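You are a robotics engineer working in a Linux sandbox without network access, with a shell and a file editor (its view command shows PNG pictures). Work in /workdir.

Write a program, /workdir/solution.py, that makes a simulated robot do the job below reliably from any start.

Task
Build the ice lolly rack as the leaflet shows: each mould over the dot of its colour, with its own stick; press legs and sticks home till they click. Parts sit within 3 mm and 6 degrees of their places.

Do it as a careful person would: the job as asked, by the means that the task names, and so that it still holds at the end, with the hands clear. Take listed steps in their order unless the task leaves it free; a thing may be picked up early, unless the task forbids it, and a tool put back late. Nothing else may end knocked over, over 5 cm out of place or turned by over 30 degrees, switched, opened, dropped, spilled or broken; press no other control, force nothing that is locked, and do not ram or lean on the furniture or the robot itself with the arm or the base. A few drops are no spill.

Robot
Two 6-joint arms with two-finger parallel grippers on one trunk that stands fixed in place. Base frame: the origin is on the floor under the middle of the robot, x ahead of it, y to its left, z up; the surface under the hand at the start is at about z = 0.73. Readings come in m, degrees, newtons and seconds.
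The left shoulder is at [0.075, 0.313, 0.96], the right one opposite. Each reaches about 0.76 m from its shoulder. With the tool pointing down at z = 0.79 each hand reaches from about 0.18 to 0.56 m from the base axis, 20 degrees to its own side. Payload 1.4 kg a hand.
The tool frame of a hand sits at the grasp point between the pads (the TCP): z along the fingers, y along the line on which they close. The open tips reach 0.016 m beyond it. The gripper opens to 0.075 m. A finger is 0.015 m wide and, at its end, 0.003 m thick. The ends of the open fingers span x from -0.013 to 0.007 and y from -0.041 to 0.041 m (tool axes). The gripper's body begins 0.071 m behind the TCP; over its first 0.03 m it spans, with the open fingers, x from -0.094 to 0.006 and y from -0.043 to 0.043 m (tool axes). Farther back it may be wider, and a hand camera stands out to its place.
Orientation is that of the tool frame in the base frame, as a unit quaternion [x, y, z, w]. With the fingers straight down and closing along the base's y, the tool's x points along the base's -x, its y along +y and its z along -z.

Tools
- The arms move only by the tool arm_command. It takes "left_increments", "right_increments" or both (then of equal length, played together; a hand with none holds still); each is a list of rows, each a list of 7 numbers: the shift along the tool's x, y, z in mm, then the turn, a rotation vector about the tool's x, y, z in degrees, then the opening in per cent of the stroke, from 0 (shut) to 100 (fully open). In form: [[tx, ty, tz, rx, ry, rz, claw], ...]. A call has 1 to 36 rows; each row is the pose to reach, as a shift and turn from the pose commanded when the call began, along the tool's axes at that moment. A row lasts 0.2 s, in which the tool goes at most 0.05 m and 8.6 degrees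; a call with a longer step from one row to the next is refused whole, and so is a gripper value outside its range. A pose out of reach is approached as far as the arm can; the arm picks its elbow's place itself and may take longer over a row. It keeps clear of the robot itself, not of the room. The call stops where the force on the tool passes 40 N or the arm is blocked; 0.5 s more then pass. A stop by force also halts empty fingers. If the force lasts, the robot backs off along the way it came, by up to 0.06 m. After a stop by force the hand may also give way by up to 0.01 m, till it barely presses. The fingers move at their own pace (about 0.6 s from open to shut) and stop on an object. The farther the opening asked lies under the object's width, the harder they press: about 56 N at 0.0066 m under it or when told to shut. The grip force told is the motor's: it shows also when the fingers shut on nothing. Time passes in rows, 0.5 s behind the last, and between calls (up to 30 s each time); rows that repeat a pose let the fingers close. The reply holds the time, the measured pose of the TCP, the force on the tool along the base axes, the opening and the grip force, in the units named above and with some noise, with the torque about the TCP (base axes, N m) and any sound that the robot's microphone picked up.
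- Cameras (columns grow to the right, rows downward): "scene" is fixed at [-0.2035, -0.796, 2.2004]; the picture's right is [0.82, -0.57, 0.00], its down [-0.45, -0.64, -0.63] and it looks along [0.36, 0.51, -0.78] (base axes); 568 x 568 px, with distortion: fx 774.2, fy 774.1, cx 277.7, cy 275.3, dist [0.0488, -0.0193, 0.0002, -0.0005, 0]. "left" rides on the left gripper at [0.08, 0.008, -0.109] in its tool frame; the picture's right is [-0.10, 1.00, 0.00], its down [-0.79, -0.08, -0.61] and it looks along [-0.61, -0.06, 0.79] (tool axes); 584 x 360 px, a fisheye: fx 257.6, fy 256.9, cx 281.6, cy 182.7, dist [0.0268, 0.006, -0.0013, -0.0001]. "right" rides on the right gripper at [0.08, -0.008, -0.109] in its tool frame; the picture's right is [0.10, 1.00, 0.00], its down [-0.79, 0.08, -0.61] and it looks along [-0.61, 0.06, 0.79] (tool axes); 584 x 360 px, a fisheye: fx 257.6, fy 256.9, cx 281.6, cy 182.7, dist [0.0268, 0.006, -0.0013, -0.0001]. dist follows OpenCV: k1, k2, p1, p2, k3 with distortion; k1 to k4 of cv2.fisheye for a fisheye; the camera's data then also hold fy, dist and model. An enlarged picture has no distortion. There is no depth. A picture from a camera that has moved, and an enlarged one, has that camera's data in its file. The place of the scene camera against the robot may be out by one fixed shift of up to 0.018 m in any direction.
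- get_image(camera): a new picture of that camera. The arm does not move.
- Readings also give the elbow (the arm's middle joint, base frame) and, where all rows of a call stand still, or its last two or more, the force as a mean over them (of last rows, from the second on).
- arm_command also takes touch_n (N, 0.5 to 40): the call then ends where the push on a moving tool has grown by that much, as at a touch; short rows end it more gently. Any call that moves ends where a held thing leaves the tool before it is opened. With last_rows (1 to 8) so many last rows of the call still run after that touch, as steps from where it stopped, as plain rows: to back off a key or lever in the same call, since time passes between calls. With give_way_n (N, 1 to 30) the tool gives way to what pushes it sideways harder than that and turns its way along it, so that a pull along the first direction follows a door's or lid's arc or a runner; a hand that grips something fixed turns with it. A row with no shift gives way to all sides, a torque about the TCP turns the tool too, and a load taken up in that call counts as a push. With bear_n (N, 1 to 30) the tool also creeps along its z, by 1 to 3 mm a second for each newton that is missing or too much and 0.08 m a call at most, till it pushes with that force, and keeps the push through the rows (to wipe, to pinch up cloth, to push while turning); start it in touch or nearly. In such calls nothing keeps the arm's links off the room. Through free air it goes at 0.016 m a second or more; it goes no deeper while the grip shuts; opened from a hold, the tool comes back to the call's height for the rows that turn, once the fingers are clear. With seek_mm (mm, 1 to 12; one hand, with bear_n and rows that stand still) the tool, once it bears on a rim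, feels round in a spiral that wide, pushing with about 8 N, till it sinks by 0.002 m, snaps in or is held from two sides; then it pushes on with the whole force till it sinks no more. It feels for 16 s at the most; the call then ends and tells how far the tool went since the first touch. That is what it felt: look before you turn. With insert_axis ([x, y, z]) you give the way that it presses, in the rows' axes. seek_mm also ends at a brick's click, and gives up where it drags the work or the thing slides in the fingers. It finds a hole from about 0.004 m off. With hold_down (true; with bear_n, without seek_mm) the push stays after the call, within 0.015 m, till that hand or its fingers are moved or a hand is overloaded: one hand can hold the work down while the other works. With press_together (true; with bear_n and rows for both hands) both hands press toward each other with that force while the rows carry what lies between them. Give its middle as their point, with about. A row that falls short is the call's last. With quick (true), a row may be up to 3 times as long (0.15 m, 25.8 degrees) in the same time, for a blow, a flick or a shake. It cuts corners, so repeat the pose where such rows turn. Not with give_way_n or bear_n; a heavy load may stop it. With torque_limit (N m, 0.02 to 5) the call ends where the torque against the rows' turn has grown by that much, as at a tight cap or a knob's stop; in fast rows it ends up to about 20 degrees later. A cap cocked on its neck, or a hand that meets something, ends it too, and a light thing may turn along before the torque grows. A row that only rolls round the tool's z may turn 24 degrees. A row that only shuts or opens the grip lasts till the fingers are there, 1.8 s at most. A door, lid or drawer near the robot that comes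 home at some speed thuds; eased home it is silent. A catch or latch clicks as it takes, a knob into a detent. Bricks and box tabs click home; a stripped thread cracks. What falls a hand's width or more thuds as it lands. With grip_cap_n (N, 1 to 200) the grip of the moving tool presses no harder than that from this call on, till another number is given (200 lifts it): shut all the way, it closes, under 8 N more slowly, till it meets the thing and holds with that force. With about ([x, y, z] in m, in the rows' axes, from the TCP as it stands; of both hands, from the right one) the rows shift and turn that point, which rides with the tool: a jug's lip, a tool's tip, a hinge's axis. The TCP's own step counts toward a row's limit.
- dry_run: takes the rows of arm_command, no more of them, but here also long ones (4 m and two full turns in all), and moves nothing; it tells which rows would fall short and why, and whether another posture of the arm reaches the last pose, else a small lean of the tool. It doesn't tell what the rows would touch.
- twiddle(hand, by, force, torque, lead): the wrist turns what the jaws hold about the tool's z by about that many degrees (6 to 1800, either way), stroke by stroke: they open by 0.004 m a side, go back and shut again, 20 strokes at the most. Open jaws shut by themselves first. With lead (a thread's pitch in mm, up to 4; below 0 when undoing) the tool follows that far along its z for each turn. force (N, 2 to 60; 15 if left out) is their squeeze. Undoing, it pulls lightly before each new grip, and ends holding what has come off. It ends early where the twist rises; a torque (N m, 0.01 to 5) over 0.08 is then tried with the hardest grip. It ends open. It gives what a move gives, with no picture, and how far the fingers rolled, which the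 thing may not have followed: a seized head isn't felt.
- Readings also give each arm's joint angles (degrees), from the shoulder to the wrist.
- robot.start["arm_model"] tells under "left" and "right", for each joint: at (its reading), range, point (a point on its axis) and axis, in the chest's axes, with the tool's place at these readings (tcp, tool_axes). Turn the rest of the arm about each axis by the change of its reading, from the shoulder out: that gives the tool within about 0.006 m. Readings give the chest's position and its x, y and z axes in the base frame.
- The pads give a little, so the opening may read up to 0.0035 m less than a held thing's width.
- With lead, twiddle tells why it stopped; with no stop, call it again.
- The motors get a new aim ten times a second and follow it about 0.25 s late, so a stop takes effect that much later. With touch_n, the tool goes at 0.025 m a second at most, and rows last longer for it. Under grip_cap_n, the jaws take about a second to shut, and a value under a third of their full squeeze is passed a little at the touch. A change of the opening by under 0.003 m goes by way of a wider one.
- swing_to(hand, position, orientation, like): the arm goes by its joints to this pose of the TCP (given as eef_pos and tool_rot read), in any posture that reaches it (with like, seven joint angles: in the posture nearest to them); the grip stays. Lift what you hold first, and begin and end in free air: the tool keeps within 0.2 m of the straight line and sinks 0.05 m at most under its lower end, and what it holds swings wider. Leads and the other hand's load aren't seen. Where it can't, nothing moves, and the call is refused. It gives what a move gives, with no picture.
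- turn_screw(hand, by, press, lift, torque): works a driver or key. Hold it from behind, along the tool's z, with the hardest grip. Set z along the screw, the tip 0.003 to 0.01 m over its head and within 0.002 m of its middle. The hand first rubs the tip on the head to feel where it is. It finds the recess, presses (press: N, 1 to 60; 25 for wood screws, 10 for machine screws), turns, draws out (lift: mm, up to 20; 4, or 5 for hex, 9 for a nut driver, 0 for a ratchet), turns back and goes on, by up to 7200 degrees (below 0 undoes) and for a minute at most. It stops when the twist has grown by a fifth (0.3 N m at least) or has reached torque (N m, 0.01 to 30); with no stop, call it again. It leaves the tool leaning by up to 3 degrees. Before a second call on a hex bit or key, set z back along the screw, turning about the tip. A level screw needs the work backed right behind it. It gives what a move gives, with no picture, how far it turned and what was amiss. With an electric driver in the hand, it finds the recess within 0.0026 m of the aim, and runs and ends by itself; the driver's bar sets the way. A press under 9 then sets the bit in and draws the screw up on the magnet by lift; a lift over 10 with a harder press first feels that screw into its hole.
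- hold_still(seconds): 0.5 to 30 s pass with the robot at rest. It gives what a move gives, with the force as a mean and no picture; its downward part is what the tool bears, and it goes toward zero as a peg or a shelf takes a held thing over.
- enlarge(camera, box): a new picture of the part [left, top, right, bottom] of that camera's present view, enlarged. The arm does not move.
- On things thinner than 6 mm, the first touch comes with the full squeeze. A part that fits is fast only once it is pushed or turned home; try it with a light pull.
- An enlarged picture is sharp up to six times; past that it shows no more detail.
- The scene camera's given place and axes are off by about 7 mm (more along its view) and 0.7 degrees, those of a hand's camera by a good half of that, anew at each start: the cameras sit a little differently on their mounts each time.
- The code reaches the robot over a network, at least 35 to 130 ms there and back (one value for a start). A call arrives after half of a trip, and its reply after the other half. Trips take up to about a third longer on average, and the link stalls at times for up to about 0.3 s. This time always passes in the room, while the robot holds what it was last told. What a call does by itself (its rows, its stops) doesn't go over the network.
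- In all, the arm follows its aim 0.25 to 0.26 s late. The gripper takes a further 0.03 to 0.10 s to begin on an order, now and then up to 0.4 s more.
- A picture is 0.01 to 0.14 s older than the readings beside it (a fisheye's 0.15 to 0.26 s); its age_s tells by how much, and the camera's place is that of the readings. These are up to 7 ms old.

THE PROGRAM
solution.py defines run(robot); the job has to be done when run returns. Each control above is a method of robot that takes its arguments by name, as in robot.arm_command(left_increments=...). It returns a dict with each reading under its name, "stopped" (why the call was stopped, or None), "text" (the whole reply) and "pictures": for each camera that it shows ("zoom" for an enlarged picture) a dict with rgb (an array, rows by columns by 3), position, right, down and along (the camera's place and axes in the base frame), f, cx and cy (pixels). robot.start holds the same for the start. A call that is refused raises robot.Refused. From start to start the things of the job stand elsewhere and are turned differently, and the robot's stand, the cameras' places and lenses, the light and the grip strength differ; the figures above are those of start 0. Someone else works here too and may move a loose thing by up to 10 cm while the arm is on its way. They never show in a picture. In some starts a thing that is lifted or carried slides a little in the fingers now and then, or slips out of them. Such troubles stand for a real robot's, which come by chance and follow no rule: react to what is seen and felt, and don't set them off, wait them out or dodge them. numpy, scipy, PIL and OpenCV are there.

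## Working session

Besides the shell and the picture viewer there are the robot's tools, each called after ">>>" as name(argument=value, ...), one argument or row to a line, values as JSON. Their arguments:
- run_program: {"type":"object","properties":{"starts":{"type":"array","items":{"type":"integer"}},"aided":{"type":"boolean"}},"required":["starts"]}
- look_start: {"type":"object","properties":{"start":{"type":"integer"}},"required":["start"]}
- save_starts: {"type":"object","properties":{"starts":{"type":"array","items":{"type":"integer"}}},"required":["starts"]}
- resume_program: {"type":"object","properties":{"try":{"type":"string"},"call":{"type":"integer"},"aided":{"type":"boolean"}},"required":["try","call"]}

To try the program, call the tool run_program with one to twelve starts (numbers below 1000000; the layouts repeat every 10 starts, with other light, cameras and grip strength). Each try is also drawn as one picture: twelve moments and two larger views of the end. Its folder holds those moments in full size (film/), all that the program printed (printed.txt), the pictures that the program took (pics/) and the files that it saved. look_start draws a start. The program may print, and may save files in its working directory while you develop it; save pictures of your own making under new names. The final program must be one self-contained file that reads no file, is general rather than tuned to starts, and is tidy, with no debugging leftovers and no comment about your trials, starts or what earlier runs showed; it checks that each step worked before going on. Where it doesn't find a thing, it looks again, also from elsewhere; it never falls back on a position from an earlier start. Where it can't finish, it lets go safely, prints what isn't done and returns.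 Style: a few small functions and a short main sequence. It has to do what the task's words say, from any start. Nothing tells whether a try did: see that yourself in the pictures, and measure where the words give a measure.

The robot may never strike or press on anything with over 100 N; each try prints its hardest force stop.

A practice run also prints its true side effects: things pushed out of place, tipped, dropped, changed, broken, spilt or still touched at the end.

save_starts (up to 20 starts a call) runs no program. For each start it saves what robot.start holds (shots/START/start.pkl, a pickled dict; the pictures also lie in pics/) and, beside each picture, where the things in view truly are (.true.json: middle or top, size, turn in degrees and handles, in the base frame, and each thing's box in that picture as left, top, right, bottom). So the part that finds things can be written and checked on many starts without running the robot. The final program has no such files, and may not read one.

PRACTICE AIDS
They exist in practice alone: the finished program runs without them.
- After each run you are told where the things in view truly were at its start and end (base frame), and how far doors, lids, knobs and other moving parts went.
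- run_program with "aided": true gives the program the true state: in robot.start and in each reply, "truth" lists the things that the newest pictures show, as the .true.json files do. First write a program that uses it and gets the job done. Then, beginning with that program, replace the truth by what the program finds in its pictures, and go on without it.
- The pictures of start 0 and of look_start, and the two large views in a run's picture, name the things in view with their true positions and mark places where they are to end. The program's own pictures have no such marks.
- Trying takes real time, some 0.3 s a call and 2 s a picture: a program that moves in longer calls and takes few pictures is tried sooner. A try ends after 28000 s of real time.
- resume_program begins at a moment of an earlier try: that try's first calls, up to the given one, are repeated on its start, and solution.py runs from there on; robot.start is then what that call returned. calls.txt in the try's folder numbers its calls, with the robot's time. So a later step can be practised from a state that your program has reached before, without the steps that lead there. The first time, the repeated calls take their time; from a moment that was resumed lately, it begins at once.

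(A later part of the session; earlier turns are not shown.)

```bash
cd /workdir; cat src/a_geom.py src/b_view.py src/c_shape.py src/d_model.py
```

```text
import copy

import cv2
import numpy as np
from scipy import ndimage
from scipy.optimize import least_squares
from scipy.spatial.distance import cdist
from scipy.spatial.transform import Rotation

# ---------------------------------------------------------------- poses

X, Y, Z = np.eye(3)


def length(v):
    return np.linalg.norm(v, axis=-1)


def unit(v):
    return v / np.maximum(length(v), 1e-12)[..., None]


def pose(shift=(0, 0, 0), turn=(0, 0, 0)):
    """A 4x4 pose from a shift and a rotation (a matrix, or a rotation vector in degrees)."""
    T = np.eye(4)
    turn = np.asarray(turn, float)
    T[:3, :3] = turn if turn.ndim == 2 else cv2.Rodrigues(np.radians(turn))[0]
    T[:3, 3] = shift
    return T


def inv(T):
    return np.linalg.inv(T)


def carry(T, points):
    """The points moved by the pose T, or by each of a stack of poses."""
    points = np.asarray(points, float)
    if T.ndim == 2:
        return points @ T[:3, :3].T + T[:3, 3]
    return points @ np.swapaxes(T[..., :3, :3], -1, -2) + T[..., None, :3, 3]


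def turn_of(T):
    """The rotation vector of a pose, in degrees."""
    return Rotation.from_matrix(T[..., :3, :3]).as_rotvec(degrees=True)


def nudge(step):
    """The pose for a step of three shifts in mm and three turns in degrees."""
    return pose(np.asarray(step[:3]) / 1000, step[3:])


def step_of(T):
    return np.concatenate([T[..., :3, 3] * 1000, turn_of(T)], -1)


def shifted(T, by):
    """The pose T shifted along the room's axes."""
    move = np.zeros(np.shape(by)[:-1] + (4, 4))
    move[..., :3, 3] = by
    return T + move


def gap(A, B):
    """Distance and angle between two poses."""
    D = inv(A) @ B
    return length(D[..., :3, 3]), length(turn_of(D))


def line(A, B, step=0.01, degrees=3):
    """Poses along the straight way from A to B, without A."""
    far, angle = gap(A, B)
    count = int(max(far / step, angle / degrees)) + 1
    return np.array([A @ nudge(step_of(inv(A) @ B) * (k + 1) / count) for k in range(count)])


def spin(axis, degrees):
    """Poses that turn about the x, y or z axis (0, 1, 2)."""
    a = np.radians(np.asarray(degrees, float))
    T = np.broadcast_to(np.eye(4), a.shape + (4, 4)).copy()
    i, j = (axis + 1) % 3, (axis + 2) % 3
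    T[..., i, i] = T[..., j, j] = np.cos(a)
    T[..., j, i] = np.sin(a)
    T[..., i, j] = -np.sin(a)
    return T


# ---------------------------------------------------------------- the arms

SIDE = {"left": 1, "right": -1}
SHOULDER = {hand: np.array([0.06, 0.3 * side, 0.96]) for hand, side in SIDE.items()}
JOINT_MIN = np.array([-148, -88, 2, -88, -88, -118.0])
JOINT_MAX = np.array([148, 118, 175, 88, 88, 118.0])
UPPER_ARM, FOREARM, WRIST = 0.264, np.array([0.245, 0, 0.06]), 0.074
WRIST_TO_TCP = np.array([0.044, 0, 0.1663])
LINK_WEIGHTS = [(0, (0, 0, 0)), (1.4, (0, 0, 0.13)), (1.0, (0.12, 0, 0.05)), (0.45, (0.02, 0, -0.05)),
                (0.35, (0, 0, -0.02)), (0.8, (0.01, 0, 0.08))]
POINTING_DOWN = np.diag([-1.0, 1, -1, 1])


def joints_of(hand, reply):
    """The six joint angles, with the same signs for both arms."""
    a, s = reply[hand + "_joint angles"], -SIDE[hand]
    return np.array([s * a[0], a[1], a[3], a[4], s * (a[5] - 90), s * a[6]])


def link_frames(hand, q):
    """The frames of the six joints and of the tool."""
    q = np.asarray(q, float)
    f1 = pose(SHOULDER[hand]) @ spin(2, q[..., 0])
    f2 = f1 @ pose((0.02, 0, 0)) @ spin(1, q[..., 1])
    f3 = f2 @ pose((0, 0, UPPER_ARM)) @ spin(1, q[..., 2] - 90)
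    f4 = f3 @ pose(FOREARM) @ spin(1, q[..., 3] - 90)
    f5 = f4 @ pose((0, 0, -WRIST)) @ spin(0, -q[..., 4])
    f6 = f5 @ POINTING_DOWN @ spin(2, q[..., 5])
    return f1, f2, f3, f4, f5, f6, f6 @ pose(WRIST_TO_TCP)


def forward(hand, q):
    return link_frames(hand, q)[-1]


def inverse(hand, T, offsets=np.zeros(6)):
    """The joint angles for tool poses, and the degrees they keep from their ends (under 0: no reach)."""
    w = T[..., :3, 3] - T[..., :3, :3] @ WRIST_TO_TCP - SHOULDER[hand]
    q1 = np.degrees(np.arctan2(w[..., 1], w[..., 0]))
    M = spin(2, -q1) @ T
    q5 = -np.degrees(np.arcsin(np.clip(M[..., 1, 2], -1, 1)))
    pitch = np.arctan2(-M[..., 0, 2], -M[..., 2, 2])
    N = POINTING_DOWN @ spin(0, q5) @ spin(1, -np.degrees(pitch)) @ M
    q6 = np.degrees(np.arctan2(N[..., 1, 0], N[..., 0, 0]))
    r = np.hypot(w[..., 0], w[..., 1]) - 0.02 + WRIST * np.sin(pitch)
    h = w[..., 2] + WRIST * np.cos(pitch)
    fore = np.linalg.norm(FOREARM)
    c = (r * r + h * h - UPPER_ARM ** 2 - fore ** 2) / (2 * UPPER_ARM * fore)
    bend = np.arccos(np.clip(c, -1, 1))
    q2 = np.degrees(np.arctan2(r, h) - np.arctan2(fore * np.sin(bend), UPPER_ARM + fore * np.cos(bend)))
    q3 = np.degrees(bend + np.arctan2(FOREARM[2], FOREARM[0]))
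    q4 = (np.degrees(pitch) - q2 - q3) % 360 - 180
    q = np.stack([q1, q2, q3, q4, q5, q6], -1)
    spare = np.minimum(q - offsets - JOINT_MIN, JOINT_MAX - q + offsets).min(-1)
    return q, np.where(c < 1, np.minimum(spare, np.degrees(bend) - offsets[2] - 8), -10 - 100 * (c - 1))


def tool_of(hand, reply):
    return pose(reply[hand + "_eef_pos"], Rotation.from_quat(reply[hand + "_tool_rot"]).as_matrix())


def weight_torques(hand, q):
    """The torque of the arm's own weight on each joint."""
    frames, torques, mass, moment = link_frames(hand, q), [], 0, 0
    for F, axis, (kg, middle) in list(zip(frames, (Z, Y, Y, Y, -X, Z), LINK_WEIGHTS))[::-1]:
        mass, moment = mass + kg, moment + kg * (F[..., :3, :3] @ middle + F[..., :3, 3])
        torques.append((np.cross(moment - mass * F[..., :3, 3], -9.81 * Z) * (F[..., :3, :3] @ axis)).sum(-1))
    return np.stack(torques[::-1], -1)


# ---------------------------------------------------------------- pictures

OCTAGON = spin(2, np.arange(0, 360, 45))[:, :2, 0]


def camera_of(picture):
    u, _, vt = np.linalg.svd(np.array([picture[k] for k in ("right", "down", "along")]).T)
    return pose(picture["position"], u @ vt)


def sample(image, pixels):
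    pixels = pixels.astype(np.float32)
    return cv2.remap(image, pixels[..., 0], pixels[..., 1], cv2.INTER_LINEAR, borderMode=cv2.BORDER_REPLICATE)


class View:
    """A picture with its lens, the pose of its camera, and the depth of the robot's own body in it."""

    def __init__(self, picture, T, balls=(), white=230):
        self.rgb, self.T, self.white, self.maps = picture["rgb"], T, white, {}
        self.size = np.array(self.rgb.shape[1::-1])
        self.f = np.array([picture["f"], picture.get("fy", picture["f"])])
        self.centre = np.array([picture["cx"], picture["cy"]])
        self.dist = picture["dist"] if picture.get("model") == "fisheye" else None
        self.smooth = cv2.GaussianBlur(self.rgb.astype(np.float32), (0, 0), 0.8)
        self.depth = np.full(self.rgb.shape[:2], 9, np.float32)
        balls = carry_balls(inv(T), np.reshape(balls, (-1, 4)))
        for ball in balls[np.argsort(-length(balls[:, :3]))]:
            across = unit(np.cross(ball[:3], (1, 0.01, 0)))
            rim = ball[:3] + (1.3 * ball[3] + 0.001) * OCTAGON @ [across, np.cross(unit(ball[:3]), across)]
            if rim[:, 2].min() > 0.015:
                cv2.fillConvexPoly(self.depth, np.rint(self.lens(rim)).astype(np.int32), float(length(ball[:3])))

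    def lens(self, p):
        """Pixels of points given in the camera's frame."""
        if self.dist is None:
            return p[..., :2] / np.maximum(p[..., 2:], 1e-4) * self.f + self.centre
        k, r = self.dist, np.maximum(np.hypot(p[..., 0], p[..., 1]), 1e-9)
        t = np.minimum(np.arctan2(r, p[..., 2]), 1.7)
        s = t * t
        return p[..., :2] * (t * (1 + s * (k[0] + s * (k[1] + s * (k[2] + s * k[3])))) / r)[..., None] * self.f + self.centre

    def pixels(self, points):
        return self.lens(carry(inv(self.T), points))

    def shows(self, points, pixels):
        """Which points lie in the picture and not behind the robot."""
        held = pixels.clip(4, self.size - 5)
        column, row = np.moveaxis(held.astype(int), -1, 0)
        return (held == pixels).all(-1) & (length(points - self.T[:3, 3]) < self.depth[row, column])

    def without(self, things, but=None):
        """This picture with the things blotted out, but for pixels with a certain look."""
        view, mask = copy.copy(self), np.zeros(self.depth.shape, np.uint8)
        for T, shape in things:
            for solid in shape.solids:
                corners = carry(inv(self.T) @ T, solid.corners)
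                corners = corners[corners[:, 2] > 0.2 * length(corners)]
                if len(corners):
                    cv2.fillConvexPoly(mask, cv2.convexHull(np.rint(self.lens(corners)).astype(np.int32)), 1)
        view.depth = np.where(mask & (self.likeness(but) < 0.4 if but else 1), 0, self.depth)
        return view

    def likeness(self, look):
        """How much each pixel looks like that colour or material, from 0 to 1."""
        if look not in self.maps:
            self.maps[look] = likeness(self.smooth / self.white, look).astype(np.float32)
        return self.maps[look]


def ramp(value, low, high):
    return ((value - low) / (high - low)).clip(0, 1)


def likeness(rgb, look):
    if look == "white":
        return rgb.min(2).clip(0, 1)
    hue, saturation, value = cv2.split(cv2.cvtColor(rgb, cv2.COLOR_RGB2HSV))
    if look == "grey":
        return ramp(saturation, 0.36, 0.08) * ramp(value, 1.4, 0.5) * ramp(value, 0.04, 0.1)
    dull, lowest, highest = COLOURS[look]
    hue = (hue - lowest[0] + 180) % 360 + lowest[0] - 180
    low, high = (np.interp(saturation, (0.3, 0.52, 0.7, 1), bound) for bound in (lowest, highest))
    return ramp(np.minimum(hue - low, high - hue), -2, 1) * ramp(saturation, 0.7 * dull, 1.2 * dull) * ramp(value, 0.03, 0.08)


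# The least saturation of each colour, and its lowest and highest hue at the saturations 0.3, 0.52, 0.7 and 1.
COLOURS = {"red": (0.3, (-14, -12, -10, -8), (8, 13, 12, 6)), "orange": (0.28, (14, 16, 15, 9), (24, 24, 32, 29)),
           "yellow": (0.36, (44, 37, 35, 33), (62, 60, 58, 55)), "green": (0.2, (62, 66, 80, 90), (150, 150, 150, 150)),
           "blue": (0.3, (216, 213, 212, 212), (250, 242, 242, 242)), "purple": (0.17, (256, 254, 254, 254), (345, 310, 300, 300))}


# ---------------------------------------------------------------- shapes (sizes in mm, frames in m)

BEVELS = unit(np.array([(x, y, z) for x in (-1, 0, 1) for y in (-1, 0, 1) for z in (-1, 0, 1) if x or y or z], float))


def ring(size, radius, z, at=(0, 0), like=None):
    """Points round a level rectangle with round corners, and their outward directions."""
    counts = [int(np.clip((s - 2 * radius) / (2.0 if s < 100 else 4.0), 2, 80)) for s in like or size]
    points, outward = [], []
    for k in range(4):
        out, along = np.rint(spin(2, 90 * k)[:3, :2].T)
        reach, half, n = size[k % 2] / 2, size[1 - k % 2] / 2 - radius, counts[1 - k % 2]
        for s in (np.arange(n) + 0.5) / n * 2 - 1:
            points.append(out * reach + along * half * s)
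            outward.append(out)
        for a in np.radians([0, 22.5, 45, 67.5, 90]):
            outward.append(out * np.cos(a) + along * np.sin(a))
            points.append(out * (reach - radius) + along * half + outward[-1] * radius)
    return (np.array(points) + (*at, z)) / 1000, np.array(outward)


class Block:
    """A convex solid between two level rectangles with round corners."""

    def __init__(self, z0, z1, size, top=None, radius=0.5, at=(0, 0)):
        self.low, self.out = ring(size, radius, z0, at)
        self.high = ring(top or size, radius, z1, at, like=size)[0]
        self.along = np.cross(Z, self.out)
        self.side = unit(np.cross(self.along, self.high - self.low))
        self.corners = np.vstack([self.low, self.high])
        self.normals = np.unique(np.vstack([self.side, BEVELS]).round(4), axis=0)
        self.offsets = (self.corners @ self.normals.T).max(0)
        self.box = np.array([(x, y, z) for x in (0, 1) for y in (0, 1) for z in (0, 1)]) \
            * np.ptp(self.corners, axis=0) + self.corners.min(0)

    def distance(self, points):
        return (points @ self.normals.T - self.offsets).max(-1)

    def crossed(self, eye, points, grow=0.0, beyond=1.0):
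        """Which of the lines from the eye to the points (or so many times as far) pass through the solid."""
        start = (self.offsets + grow - self.normals @ eye)[:, None]
        rate = self.normals @ (points - eye).T
        t = start / np.where(np.abs(rate) < 1e-12, 1e-12, rate)
        return np.where(rate < 0, t, 0).max(0) < np.minimum(np.where(rate >= 0, t, beyond).min(0), beyond)

    def edges(self, eye):
        """Points on the outline seen from the eye, with the outline's direction and its outward side."""
        facing = ((eye - self.low) * self.side).sum(1) > 0
        found = []
        for rim, up in ((self.high, Z), (self.low, -Z)):
            pick = facing != ((eye - rim[0]) @ up > 0)
            found.append((rim[pick], self.along[pick], self.side[pick] + up))
        count = int((self.high[0, 2] - self.low[0, 2]) / 0.002)
        share = (np.arange(count) + 0.5)[:, None] / max(1, count)
        for i in np.flatnonzero(facing != np.roll(facing, 1)):
            rise = self.high[i] - self.low[i]
            found.append((self.low[i] + share * rise, share * 0 + unit(rise), share * 0 + self.side[i] + self.side[i - 1]))
        return [np.vstack(column) for column in zip(*found)]

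    def skin(self):
        """Points on the solid's sides, with their outward directions."""
        count = int((self.high[0, 2] - self.low[0, 2]) / 0.007) + 2
        return np.linspace(self.low, self.high, count).reshape(-1, 3), np.tile(self.out, (count, 1))


def box(x, y, z):
    return Block(*z, (x[1] - x[0], y[1] - y[0]), at=(np.mean(x), np.mean(y)))


def thinned(points, spacing):
    """The indices of one point in each cell of a grid."""
    return np.unique(np.rint(points / spacing), axis=0, return_index=True)[1]


class Shape:
    """A thing made of solids. If it has rims, those of its top face are what is looked for in pictures."""

    def __init__(self, solids, rims=(), holes=()):
        self.solids = solids
        self.corners = np.vstack([s.corners for s in solids])
        self.middle = (self.corners.min(0) + self.corners.max(0)) / 2
        self.radius = length(self.corners - self.middle).max()
        self.balls = np.insert(self.skin(0.007)[0], 3, 0, axis=1)
        self.rim = [np.vstack(column) for column in zip(*(list(rims) + [(p, -n) for p, n in holes]))]

    def distance(self, points):
        return np.min([solid.distance(points) for solid in self.solids], 0)

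    def skin(self, spacing):
        points, out = (np.vstack(column) for column in zip(*(solid.skin() for solid in self.solids)))
        keep = thinned(points, spacing)
        return points[keep], out[keep]

    def edges(self, eye):
        if self.rim:
            points, out = self.rim
            keep = eye[2] - points[:, 2] > 0.12 * length(eye - points)
            return points[keep], np.cross(Z, out[keep]), out[keep]
        found = []
        for solid in self.solids:
            points, along, out = solid.edges(eye)
            free = np.ones(len(points), bool)
            for other in self.solids:
                if other is not solid:
                    free &= ~other.crossed(eye, points, 0.0003, 9)
            found.append((points[free], along[free], out[free]))
        return [np.vstack(column) for column in zip(*found)]


def solids_near(things, low, high):
    """The solids of the things, a list of (pose, shape), that reach into a box; each with its own box."""
    for T, shape in things:
        for solid in shape.solids:
            corners = carry(T, solid.box)
            if (corners.min(0) < high).all() and (corners.max(0) > low).all():
                yield inv(T), solid, corners.min(0), corners.max(0)


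def clearance(balls, things, others=(), most=0.03):
    """How far each set of balls (x, y, z, radius) keeps from the things and from other balls, up to the most."""
    flat = balls.reshape(-1, 4)
    centre, reach = flat[:, :3], flat[:, 3:] + most
    lows, highs, free = (centre - reach).T.copy(), (centre + reach).T.copy(), np.full(len(flat), most)

    def within(low, high):
        return np.flatnonzero(((highs > low[:, None]) & (lows < high[:, None])).all(0))

    for back, solid, low, high in solids_near(things, lows.min(1), highs.max(1)):
        i = within(low, high)
        free[i] = np.minimum(free[i], solid.distance(carry(back, centre[i])) - flat[i, 3])
    for k in range(0, len(others), 25):
        group = others[k:k + 25]
        i = within((group[:, :3] - group[:, 3:]).min(0), (group[:, :3] + group[:, 3:]).max(0))
        free[i] = np.minimum(free[i], (cdist(centre[i], group[:, :3]) - group[:, 3]).min(1) - flat[i, 3])
    return free.reshape(balls.shape[:-1]).min(-1)


def hidden(things, eye, points, grow=0.0015):
    """Which points lie behind one of the things."""
    behind = np.zeros(len(points), bool)
    span = np.vstack([points, eye])
    for back, solid, _, _ in solids_near(things, span.min(0), span.max(0)):
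        behind |= solid.crossed(carry(back, eye), carry(back, points), grow)
    return behind


# ---------------------------------------------------------------- the parts, the furniture and the robot's body

HOLE_Y = [100, 60, 20, -20, -60, -100]
DOT_X, SLOT_Y = -37.9, 137
BOARD_Z, TABLE_Z = -18, -29

# The room's frame lies in the middle of the rack base's top face, with x across it and the dots on the side of -x.
BASE = Shape([Block(-18, 0, (91.7, 303.6), radius=12.5)],
             rims=[ring((91.7, 303.6), 12.5, 0)],
             holes=[ring((58.4, 242.3), 7.7, 0)] + [ring((37, 9.1), 1, 0, (0, y)) for y in (SLOT_Y, -SLOT_Y)]
             + [ring((9.6, 9.6), 4.8, 0.5, (DOT_X, y)) for y in HOLE_Y])
PLATE = Shape([Block(-6, 0, (56, 298), radius=8.5)],
              rims=[ring((56, 298), 8.5, 0)],
              holes=[ring((40.7, 25.1), 5, 0, (0, y)) for y in HOLE_Y]
              + [ring((21.3, 9.7), 1, 0, (0, y)) for y in (SLOT_Y, -SLOT_Y)])
PAN = Shape([Block(0, 23, (56, 240), radius=7)], rims=[ring((56, 240), 7, 23)])
LEG = Shape([Block(-12, 0, (36, 8), radius=1), Block(0, 70, (56, 8), radius=1), Block(70, 84, (20, 8), radius=1)])
MOULD = Shape([Block(-65, -63, (32, 16), (34, 18), radius=6), Block(-63, 0, (34, 18), (40, 23.6), radius=6.5),
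               Block(0, 2.4, (48, 30), radius=7), Block(2.4, 15, (39.8, 23.9), radius=6)])
STICK = Shape([Block(-58, -5.8, (11.9, 2.6), radius=0.8), Block(-5.8, 0, (33, 17), radius=4),
               Block(0, 2.8, (46, 28), radius=7), Block(2.8, 36.3, (20, 9.6), radius=4),
               Block(36.3, 37.8, (20, 9.6), (18, 7.6), radius=3.5)])


def wooden_rack(x, side):
    posts = [box(x, sorted(side * np.array(y)), (-18, 47)) for y in ((164, 170), (421, 427))]
    rails = [box(edge, sorted((side * 164, side * 427)), (38, 47)) for edge in ((x[0], x[0] + 8), (x[1] - 8, x[1]))]
    return posts + rails


GROUND = [(pose(), Shape([box((-230, 900), (-790, 900), (-80, TABLE_Z)), box((-190, 152), (-432, 432), (-40, BOARD_Z))]))]
WOODWORK = [(pose(), Shape(wooden_rack((77, 123), -1) + wooden_rack((74, 126), 1)
                           + [Block(-18, -4, (62, 9), at=(-80, y + side)) for y in (255, 335) for side in (9.5, -9.5)]
                           + [Block(-18, -4, (12, 28), at=(x, y)) for y in (255, 335) for x in (-105, -55)]
                           + [Block(-18, -6, (70, 10), at=(-125, y)) for y in (120, -120)]))]
BASKETS = Shape([box((-177, 210), (480, 730), (-29, 25)), box((-150, 190), (510, 700), (25, 50)),
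                 box((380, 700), (-350, 350), (-29, 70)), box((200, 380), (-210, 210), (-29, 30))])
LEAFLET = (pose((0.155, 0, -0.029), (0, 30, 0)), Shape([box((0, 20), (-212, 212), (0, 315))]))
PALE_THINGS = [(pose(), BASKETS), LEAFLET, (pose(), BASE)]
STAND = Shape([box((-200, 160), (-420, 420), (810, 870)), box((-60, 60), (-60, 60), (870, 1700))])


def row_of_balls(a, b, radius):
    count = int(length(np.subtract(a, b)) / (1.5 * radius) + 1.8)
    return np.c_[np.linspace(a, b, count), np.full(count, radius)] / 1000


def finger_balls():
    """The finger on the side of +y, with the grip shut."""
    rows = []
    for z in (14.4, 11.5, 8, 4, -1, -7, -14, -22, -31, -41, -52):
        r = np.interp(z, (-50, -10, 16), (12.5, 4.5, 1.5))
        back = np.interp(z, (-50, -38, -22, 16), (-97, -56, -37, -3))
        rows.append(row_of_balls((7 - r, r, z), (back + r, r, z), r))
    return np.vstack(rows)


FINGER = finger_balls()
PALM = np.vstack([row_of_balls((-3, y, -75), (-89, y, -75), 14) for y in (-33, -11, 11, 33)]
                 + [row_of_balls((-44, 0, -100), (-44, 0, -190), 32), row_of_balls((-84, 0, -97), (-84, 0, -97), 20),
                    row_of_balls((-10, 0, -124), (65, 0, -124), 9)]
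                 + [row_of_balls((88, -10, z), (88, 10, z), 17) for z in (-118, -126)])
LINK_BALLS = {1: row_of_balls((0, 0, 110), (0, 0, 264), 50), 2: row_of_balls((0, 0, 55), (245, 0, 60), 48),
              4: row_of_balls((-10, 0, 0), (80, 0, 0), 37)}


def carry_balls(T, balls):
    centres = carry(T, balls[..., :3])
    return np.concatenate([centres, np.broadcast_to(balls[..., 3:], centres.shape[:-1] + (1,))], -1)


def finger_pair(opening):
    """The balls of both fingers for an opening, or for each of several."""
    finger = FINGER + np.asarray(opening)[..., None, None] * (0, 0.5, 0, 0)
    return np.concatenate([finger, finger * (1, -1, 1, 1)], -2)
```

```bash
cd /workdir; cat src/e_fit.py src/f_arm.py
```

```text
# ---------------------------------------------------------------- fitting shapes to pictures

def outline(view, shape, T, things=()):
    """The shape's edge points in this picture (in the room, in pixels, their normals) and how many more are covered."""
    eye = view.T[:3, 3]
    points, along, out = shape.edges(carry(inv(T), eye))
    points = carry(T, points)
    keep = view.shows(points, view.pixels(points))
    covered = hidden(things, eye, points[keep])
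    keep[keep] = ~covered
    points, along, out = points[keep], along[keep] @ T[:3, :3].T, out[keep] @ T[:3, :3].T
    pixels = view.pixels(points)
    normal = unit(view.pixels(points + 1e-4 * along) - pixels)[:, ::-1] * (1, -1)
    normal *= np.sign(((view.pixels(points + 1e-4 * out) - pixels) * normal).sum(1, keepdims=True))
    return points, pixels, normal, covered.sum()


def nearest_edges(view, look, pixels, normal, reach):
    """How far along each normal the picture has an edge with that look on its inner side, and if it has one."""
    steps = np.arange(-reach - 2, reach + 3)
    line = pixels[:, None] + steps[:, None] * normal[:, None]
    rgb, like = sample(view.smooth, line), sample(view.likeness(look), line)
    slope = np.linalg.norm(rgb[:, 3:-1] - rgb[:, 1:-3], axis=2)
    drop = (like[:, :-4] - like[:, 4:]).clip(0)
    score = np.sqrt(slope) * drop * np.exp(-0.7 * (steps[2:-2] / reach) ** 2)
    peak = (slope[:, 1:-1] >= slope[:, :-2]) & (slope[:, 1:-1] > slope[:, 2:])
    k, i = np.argmax(score[:, 1:-1] * peak, 1) + 1, np.arange(len(pixels))
    before, top, after = slope[i, k - 1], slope[i, k], slope[i, k + 1]
    offset = k - reach + 0.5 * (after - before) / np.maximum(2 * top - before - after, 1e-3)
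    return offset, peak[i, k - 1] & (top > 5) & (drop[i, k] > 0.08)


def fit(shape, look, T, views, spread, reach=0.006, things=()):
    """Move the pose T till the shape's outline lies on the edges in the pictures.

    spread is how far it may be off: mm and degrees along and about its own axes, or an information matrix.
    Returns the pose, the share of the outline that was found, and the information matrix of the pictures.
    """
    prior = np.diag(1 / np.square(spread, dtype=float)) if np.ndim(spread) == 1 else spread
    start, nudges = T, np.array([nudge(e) for e in 0.01 * np.eye(6)])
    slack = 0.0005 if len(views) == 1 else 0.0016
    for width in (reach, reach, reach / 2, reach / 2, reach / 4, reach / 4, 0, 0):
        rows, seen, met = [], 0, 0
        for view in views:
            points, pixels, normal, covered = outline(view, shape, T, things)
            seen += len(points) + 0.2 * covered
            if len(points) < 10:
                continue
            scale = view.f[0] / np.linalg.norm(points.mean(0) - view.T[:3, 3])
            span = int(np.clip(max(width, 1.6 * slack) * scale, 3, 60))
            offset, found = nearest_edges(view, look, pixels, normal, span)
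            moved = carry(T @ nudges @ inv(T), points)
            slope = ((view.pixels(moved) - pixels) * normal).sum(2).T / 0.01
            rows.append(np.c_[slope, offset, np.full(len(offset), max(span / 4, 0.6))][found])
            met += (found & (np.abs(offset) < max(1.0, slack * scale))).sum()
        if not rows or sum(map(len, rows)) < 10:
            return start, 0.0, np.zeros((6, 6))
        J, miss, noise = np.split(np.vstack(rows), [6, 7], axis=1)
        drift, step = step_of(inv(start) @ T), np.zeros(6)
        for _ in range(5):
            weight = 0.15 / (noise ** 2 + (miss - J @ step[:, None]) ** 2)
            information = J.T @ (J * weight)
            step = np.linalg.solve(information + prior, (J * weight * miss).sum(0) - prior @ drift)
        T = T @ nudge(step)
    return T, met / seen, information


def evidence(look, views, grid):
    """How much each point of a grid has that look, on average over the pictures that show it."""
    flat = grid.reshape(grid.shape[0], -1, 3)
    total, count = 0, 0.2
    for view in views:
        pixels = view.pixels(flat)
        shown = view.shows(flat, pixels)
        total, count = total + shown * sample(view.likeness(look), pixels), count + shown
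    return (total / count).reshape(grid.shape[:3])


def lattice(low, high, cell):
    return np.stack(np.meshgrid(*(np.arange(a, b + cell / 2, cell) for a, b in zip(low, high)), indexing="ij"), -1)


def hot_spots(look, views, low, high, count):
    """The places in a box round which most has that look."""
    grid = lattice(low, high, 0.008)
    volume = evidence(look, views, grid) ** 3
    heat = ndimage.gaussian_filter(volume, 1) - ndimage.gaussian_filter(volume, (4, 4, 1))
    peaks = (heat == ndimage.maximum_filter(heat, 9)) & (heat > 0.003)
    return grid[peaks][np.argsort(-heat[peaks])[:count]]


def guesses(shape, look, views, turns, low, high, count, things=(), cell=0.005):
    """The poses, with the shape's middle in a box and one of the turns, that suit the pictures best."""
    if shape.rim:
        points, out = (column[thinned(shape.rim[0], 0.014)] for column in shape.rim)
    else:
        points, out = shape.skin(shape.radius / 5)
    halo = points + 0.006 * out
    probes = np.vstack([points - 0.003 * out, halo if shape.rim else halo[shape.distance(halo) > 0.004]])
    weights = np.where(np.arange(len(probes)) < len(points), 1 / len(points), -0.7 / (len(probes) - len(points)))
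    turns = turns @ pose(-shape.middle)
    offsets = np.rint(carry(turns, probes) / cell).astype(int)
    before, after = offsets.min((0, 1)).clip(None, 0), offsets.max((0, 1)).clip(0)
    spots = lattice((0, 0, 0), np.rint(np.subtract(high, low) / cell), 1).reshape(-1, 3).astype(int)
    volume = evidence(look, views, lattice(before, spots[-1] + after, 1) * cell + low).astype(np.float32)
    stride = np.array(volume.strides) // volume.itemsize
    volume, index = volume.ravel(), (spots - before) @ stride
    keep = np.argsort(-ndimage.uniform_filter(volume[index].reshape(spots[-1] + 1), 3).ravel())
    keep = keep if shape.rim else keep[:int(4e7 / offsets[..., 0].size)]
    spots, index = spots[keep], index[keep]
    scores = np.array([weights.astype(np.float32) @ volume[index + steps[:, None]] for steps in offsets @ stride])
    best = np.unravel_index(np.argsort(-scores.ravel())[:4000], scores.shape)
    poses, found = shifted(turns[best[0]], spots[best[1]] * cell + low), []
    if things:
        hover = clearance(carry_balls(poses, shape.balls), things, most=0.01)
        poses = poses[(hover > -0.0085) & (hover < 0.008)]
    while len(poses) and len(found) < count:
        found.append(poses[0])
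        marks = carry(poses, shape.solids[0].box)
        apart = [length(marks[:, order] - marks[0]).max(1) for order in (range(8), (6, 7, 4, 5, 2, 3, 0, 1))]
        poses = poses[np.minimum(*apart) > 0.018]
    return found


def best_fit(shape, look, starts, views, spread, things=(), reaches=(0.008,), enough=0.9):
    """The best of the fits from several first guesses."""
    best = (None, 0.0, None)
    for T in starts:
        for reach in reaches:
            best = max(best, fit(shape, look, T, views, spread, reach, things), key=lambda found: found[1])
            if best[1] > enough:
                return best
    return best


# ---------------------------------------------------------------- one arm, placed in the room by its own camera

class Trouble(Exception):
    """A step that did not work."""


class NoWay(Trouble):
    """A move that can't be planned."""


STROKE = 0.075
# An arm's errors: six joint offsets, six joints' give under weight, the shoulder's pose and the camera's pose.
USUAL_ERRORS = np.r_[[0] * 6, 0, 0.045, 0.025, 0.35, 0.7, 0.7, 0, 0, 0, 0, -1, 0, [0] * 6]
ERROR_SPREAD = np.r_[1, 1, 1, 3, 3, 3, 0.01, 0.01, 0.01, 0.08, 0.12, 0.3, 30, 30, 10, 0.7, 0.7, 5, [4] * 3, [0.4] * 3]


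class Arm:
    def __init__(self, room, hand):
        self.room, self.hand = room, hand
        self.errors, self.sightings, self.white = USUAL_ERRORS, [], np.full(3, 230, np.float32)
        self.opening, self.load = STROKE, None
        start = room.robot.start
        self.mount = inv(tool_of(hand, start)) @ camera_of(start["pictures"][hand])
        self.fisheye = View(start["pictures"][hand], pose())

    # ---- where the arm is

    @property
    def read(self):
        """The joint angles as the motors tell them."""
        reply = self.room.reply
        return (joints_of(self.hand, reply) + inverse(self.hand, tool_of(self.hand, reply))[0]) / 2

    def slack(self, q, errors):
        return errors[:6] + errors[6:12] * weight_torques(self.hand, q)

    def footing(self, errors):
        """The robot's frame in the room, as this arm's shoulder has it."""
        shoulder = pose(SHOULDER[self.hand])
        return self.room.robot_pose @ shoulder @ nudge(errors[12:18]) @ inv(shoulder)

    def camera_at(self, read, errors):
        return self.footing(errors) @ forward(self.hand, read + self.slack(read, errors)) @ self.mount @ nudge(errors[18:])

    @property
    def q(self):
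        return self.read + self.slack(self.read, self.errors)

    @property
    def tool(self):
        return self.tool_at(self.q)

    @property
    def width(self):
        return self.room.reply[self.hand + "_opening"]

    def tool_at(self, q):
        return self.footing(self.errors) @ forward(self.hand, q)

    def solve(self, T):
        """The joint angles for tool poses in the room, and how many degrees they have to spare."""
        return inverse(self.hand, inv(self.footing(self.errors)) @ T, self.errors[:6])

    def calibrate(self):
        """Fit the arm's errors to all the camera poses from which it has seen the base."""
        read, seen, weight = (np.array(column) for column in zip(*self.sightings))

        def misses(x):
            off = step_of(self.camera_at(read, USUAL_ERRORS + x * ERROR_SPREAD) @ inv(seen))
            return np.r_[(weight @ off[..., None]).ravel(), x]

        x = least_squares(misses, (self.errors - USUAL_ERRORS) / ERROR_SPREAD, loss="soft_l1", f_scale=3).x
        self.errors = USUAL_ERRORS + x * ERROR_SPREAD

    def balls(self, q=None, opening=None):
        """The arm's body as balls, for one posture or several."""
        q = self.q if q is None else q
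        frames = self.footing(self.errors) @ np.array(link_frames(self.hand, q))
        fingers = finger_pair(self.width if opening is None else opening)
        return np.concatenate([carry_balls(frames[-1], fingers), carry_balls(frames[-1], PALM)]
                              + [carry_balls(frames[k], balls) for k, balls in LINK_BALLS.items()], -2)

    @property
    def other(self):
        return next(arm for arm in self.room.arms if arm is not self)

    def room_for(self, q, most=0.03):
        """How far the arm and what it holds keep from everything else in these postures."""
        balls = self.balls(q, max(self.opening, self.width))
        if self.load:
            balls = np.concatenate([balls, carry_balls(self.tool_at(q) @ self.load.in_hand, self.load.shape.balls)], -2)
        things = self.room.things(self.load) + [(self.footing(self.errors), STAND)]
        return clearance(balls, things, self.other.balls(), most)

    # ---- moves

    def command(self, rows, **options):
        claw = 100 * min(max(self.opening / STROKE, 0), 1)
        rows = [[round(float(value), 3) for value in (*row, claw)] for row in rows]
        return self.room.call("arm_command", **{self.hand + "_increments": rows}, **options)

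    def aims(self, q):
        """The tool poses that the motors read in these postures."""
        return forward(self.hand, q - self.slack(q - self.slack(q, self.errors), self.errors))

    def follow(self, postures, rest=1, **options):
        """Go through postures that lie a row apart. Returns why the move was stopped, if it was."""
        aims, begin = self.aims(postures), forward(self.hand, self.read)
        while len(aims):
            rows = step_of(inv(begin) @ aims[:18])
            begin, aims = aims[len(rows) - 1], aims[len(rows):]
            stopped = self.command(list(rows) + [rows[-1]] * (0 if len(aims) else rest), **options)["stopped"]
            if stopped:
                return stopped

    def settle(self, T, within=0.0006, tries=4):
        """Correct the tool's pose till it has got there."""
        for _ in range(tries):
            far, angle = gap(self.tool, T)
            if far < within and angle < within * 700:
                break
            self.trace([T])

    def trace(self, poses, step=0.01, **options):
        """Move the tool straight from pose to pose."""
        corners = [self.tool, *poses]
        return self.follow(self.solve(np.vstack([line(a, b, step) for a, b in zip(corners, corners[1:])]))[0], **options)

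    def press(self, direction, force, seconds=1.0, **options):
        """Push along a direction of the room with a force."""
        here, there = (self.aims(self.solve(shifted(self.tool, by * direction))[0]) for by in (0, 0.003))
        axis = [round(float(value), 4) for value in unit((inv(here) @ there)[:3, 3])]
        return self.command([np.zeros(6)] * int(5 * seconds), bear_n=force, insert_axis=axis, **options)

    def set_opening(self, opening, **options):
        self.opening = min(opening, STROKE)
        return self.command([np.zeros(6)] * 3, **options)

    def sweep(self, a, b):
        """Postures, a row apart, along the straight way of the joints."""
        way = np.linspace(a, b, int(np.abs(b - a).max()) + 2)
        far, angle = gap(*(forward(self.hand, part) for part in (way[:-1], way[1:])))
        rows = np.r_[0, np.cumsum(np.maximum(far / 0.028, angle / 7).clip(0.1))]
        share = np.interp(np.linspace(0, rows[-1], int(rows[-1]) + 2), rows, np.linspace(0, 1, len(way)))
        return a + share[1:, None] * (b - a)

    def route(self, goal, margin):
        """Postures that lead to the goal without touching anything, by two turning points at the most."""
        start = self.q
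        ends = np.array([start, goal])
        end_room, end_place = self.room_for(ends, margin), self.tool_at(ends)[:, :3, 3]

        def clear(a, b):
            way = np.linspace(a, b, 2 * len(self.sweep(a, b)) + 1)
            away = cdist(self.tool_at(way)[:, :3, 3], end_place)
            return all(self.room_for(way, margin) >= np.minimum((end_room - 0.003 + 0.15 * away).min(1), margin))

        if clear(start, goal):
            return [goal]
        random = self.room.random
        points = np.linspace(start, goal, 600) + random.normal(size=(600, 6)) * random.uniform(5, 45, (600, 1))
        points = points[self.solve(self.tool_at(points))[1] > 5]
        points = points[(self.room_for(points, margin) >= margin) & (points > JOINT_MIN + 8).all(1)
                        & (points < JOINT_MAX - 8).all(1) & (points[:, 2] > 30)]
        firsts, lasts = [], []
        for point in points[np.argsort(cdist(points, ends).sum(1))][:120]:
            first, last = clear(start, point), clear(point, goal)
            if first and last:
                return [point, goal]
            firsts, lasts = firsts + [point] * first, lasts + [point] * last
        for first, last in sorted(((a, b) for a in firsts for b in lasts), key=lambda ab: length(ab[0] - ab[1]))[:80]:
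            if clear(first, last):
                return [first, last, goal]
        raise NoWay(f"the {self.hand} arm finds no free way")

    def travel(self, goal, margin=0.02):
        """Go through free air to a posture."""
        corners = [self.q] + self.route(goal, margin)
        stopped = self.follow(np.vstack([self.sweep(a, b) for a, b in zip(corners, corners[1:])]))
        if stopped:
            raise Trouble(f"the {self.hand} arm was stopped on its way: {stopped}")

    def park(self):
        goal = np.array([55 * SIDE[self.hand], -20, 100, 80, 0, 0.0])
        if np.abs(self.q - goal).max() > 10:
            self.travel(goal)

    # ---- looking

    def look(self, points=None):
        """A picture by the hand's camera: all of it, or enlarged round some points."""
        self.room.call("hold_still", seconds=0.5)
        if points is None:
            picture = self.room.call("get_image", camera=self.hand)["pictures"][self.hand]
        else:
            self.fisheye.T = self.camera_at(self.read, self.errors)
            pixels, size = self.fisheye.pixels(points), self.fisheye.size
            low, high = pixels.min(0).clip(0, size - 60), pixels.max(0)
            frame = [int(value) for value in (*low, *high.clip(low + 60, size))]
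            picture = self.room.call("enlarge", camera=self.hand, box=frame)["pictures"]["zoom"]
        return self.view_of(picture)

    def view_of(self, picture):
        return View(picture, self.camera_at(self.read, self.errors), np.vstack([self.balls(), self.other.balls()]), self.white)

    def lookouts(self, middle, distances, margin=0.025, steepness=0.45):
        """Free postures with the camera aimed at a point past the fingers, and the camera's places."""
        turns = shifted(ANY_TURNS, middle)
        turns = turns[turns[:, 2, :3] @ CLEAR_SIGHT < -steepness]
        sight = turns[:, :3, :3] @ CLEAR_SIGHT
        eyes = middle - sight * self.room.random.uniform(*distances, (len(turns), 1))
        q, spare = self.solve(shifted(turns, eyes - middle - turns[:, :3, :3] @ self.mount[:3, 3]))
        keep = np.flatnonzero(spare > 6)[:500]
        keep = keep[self.room_for(q[keep], margin) >= margin] if len(keep) else keep
        return q[keep], eyes[keep]


ANY_TURNS = np.array([pose(turn=R) for R in Rotation.random(9000, 1).as_matrix()])
CLEAR_SIGHT = unit(np.array([-0.28, 0, 1]))
```

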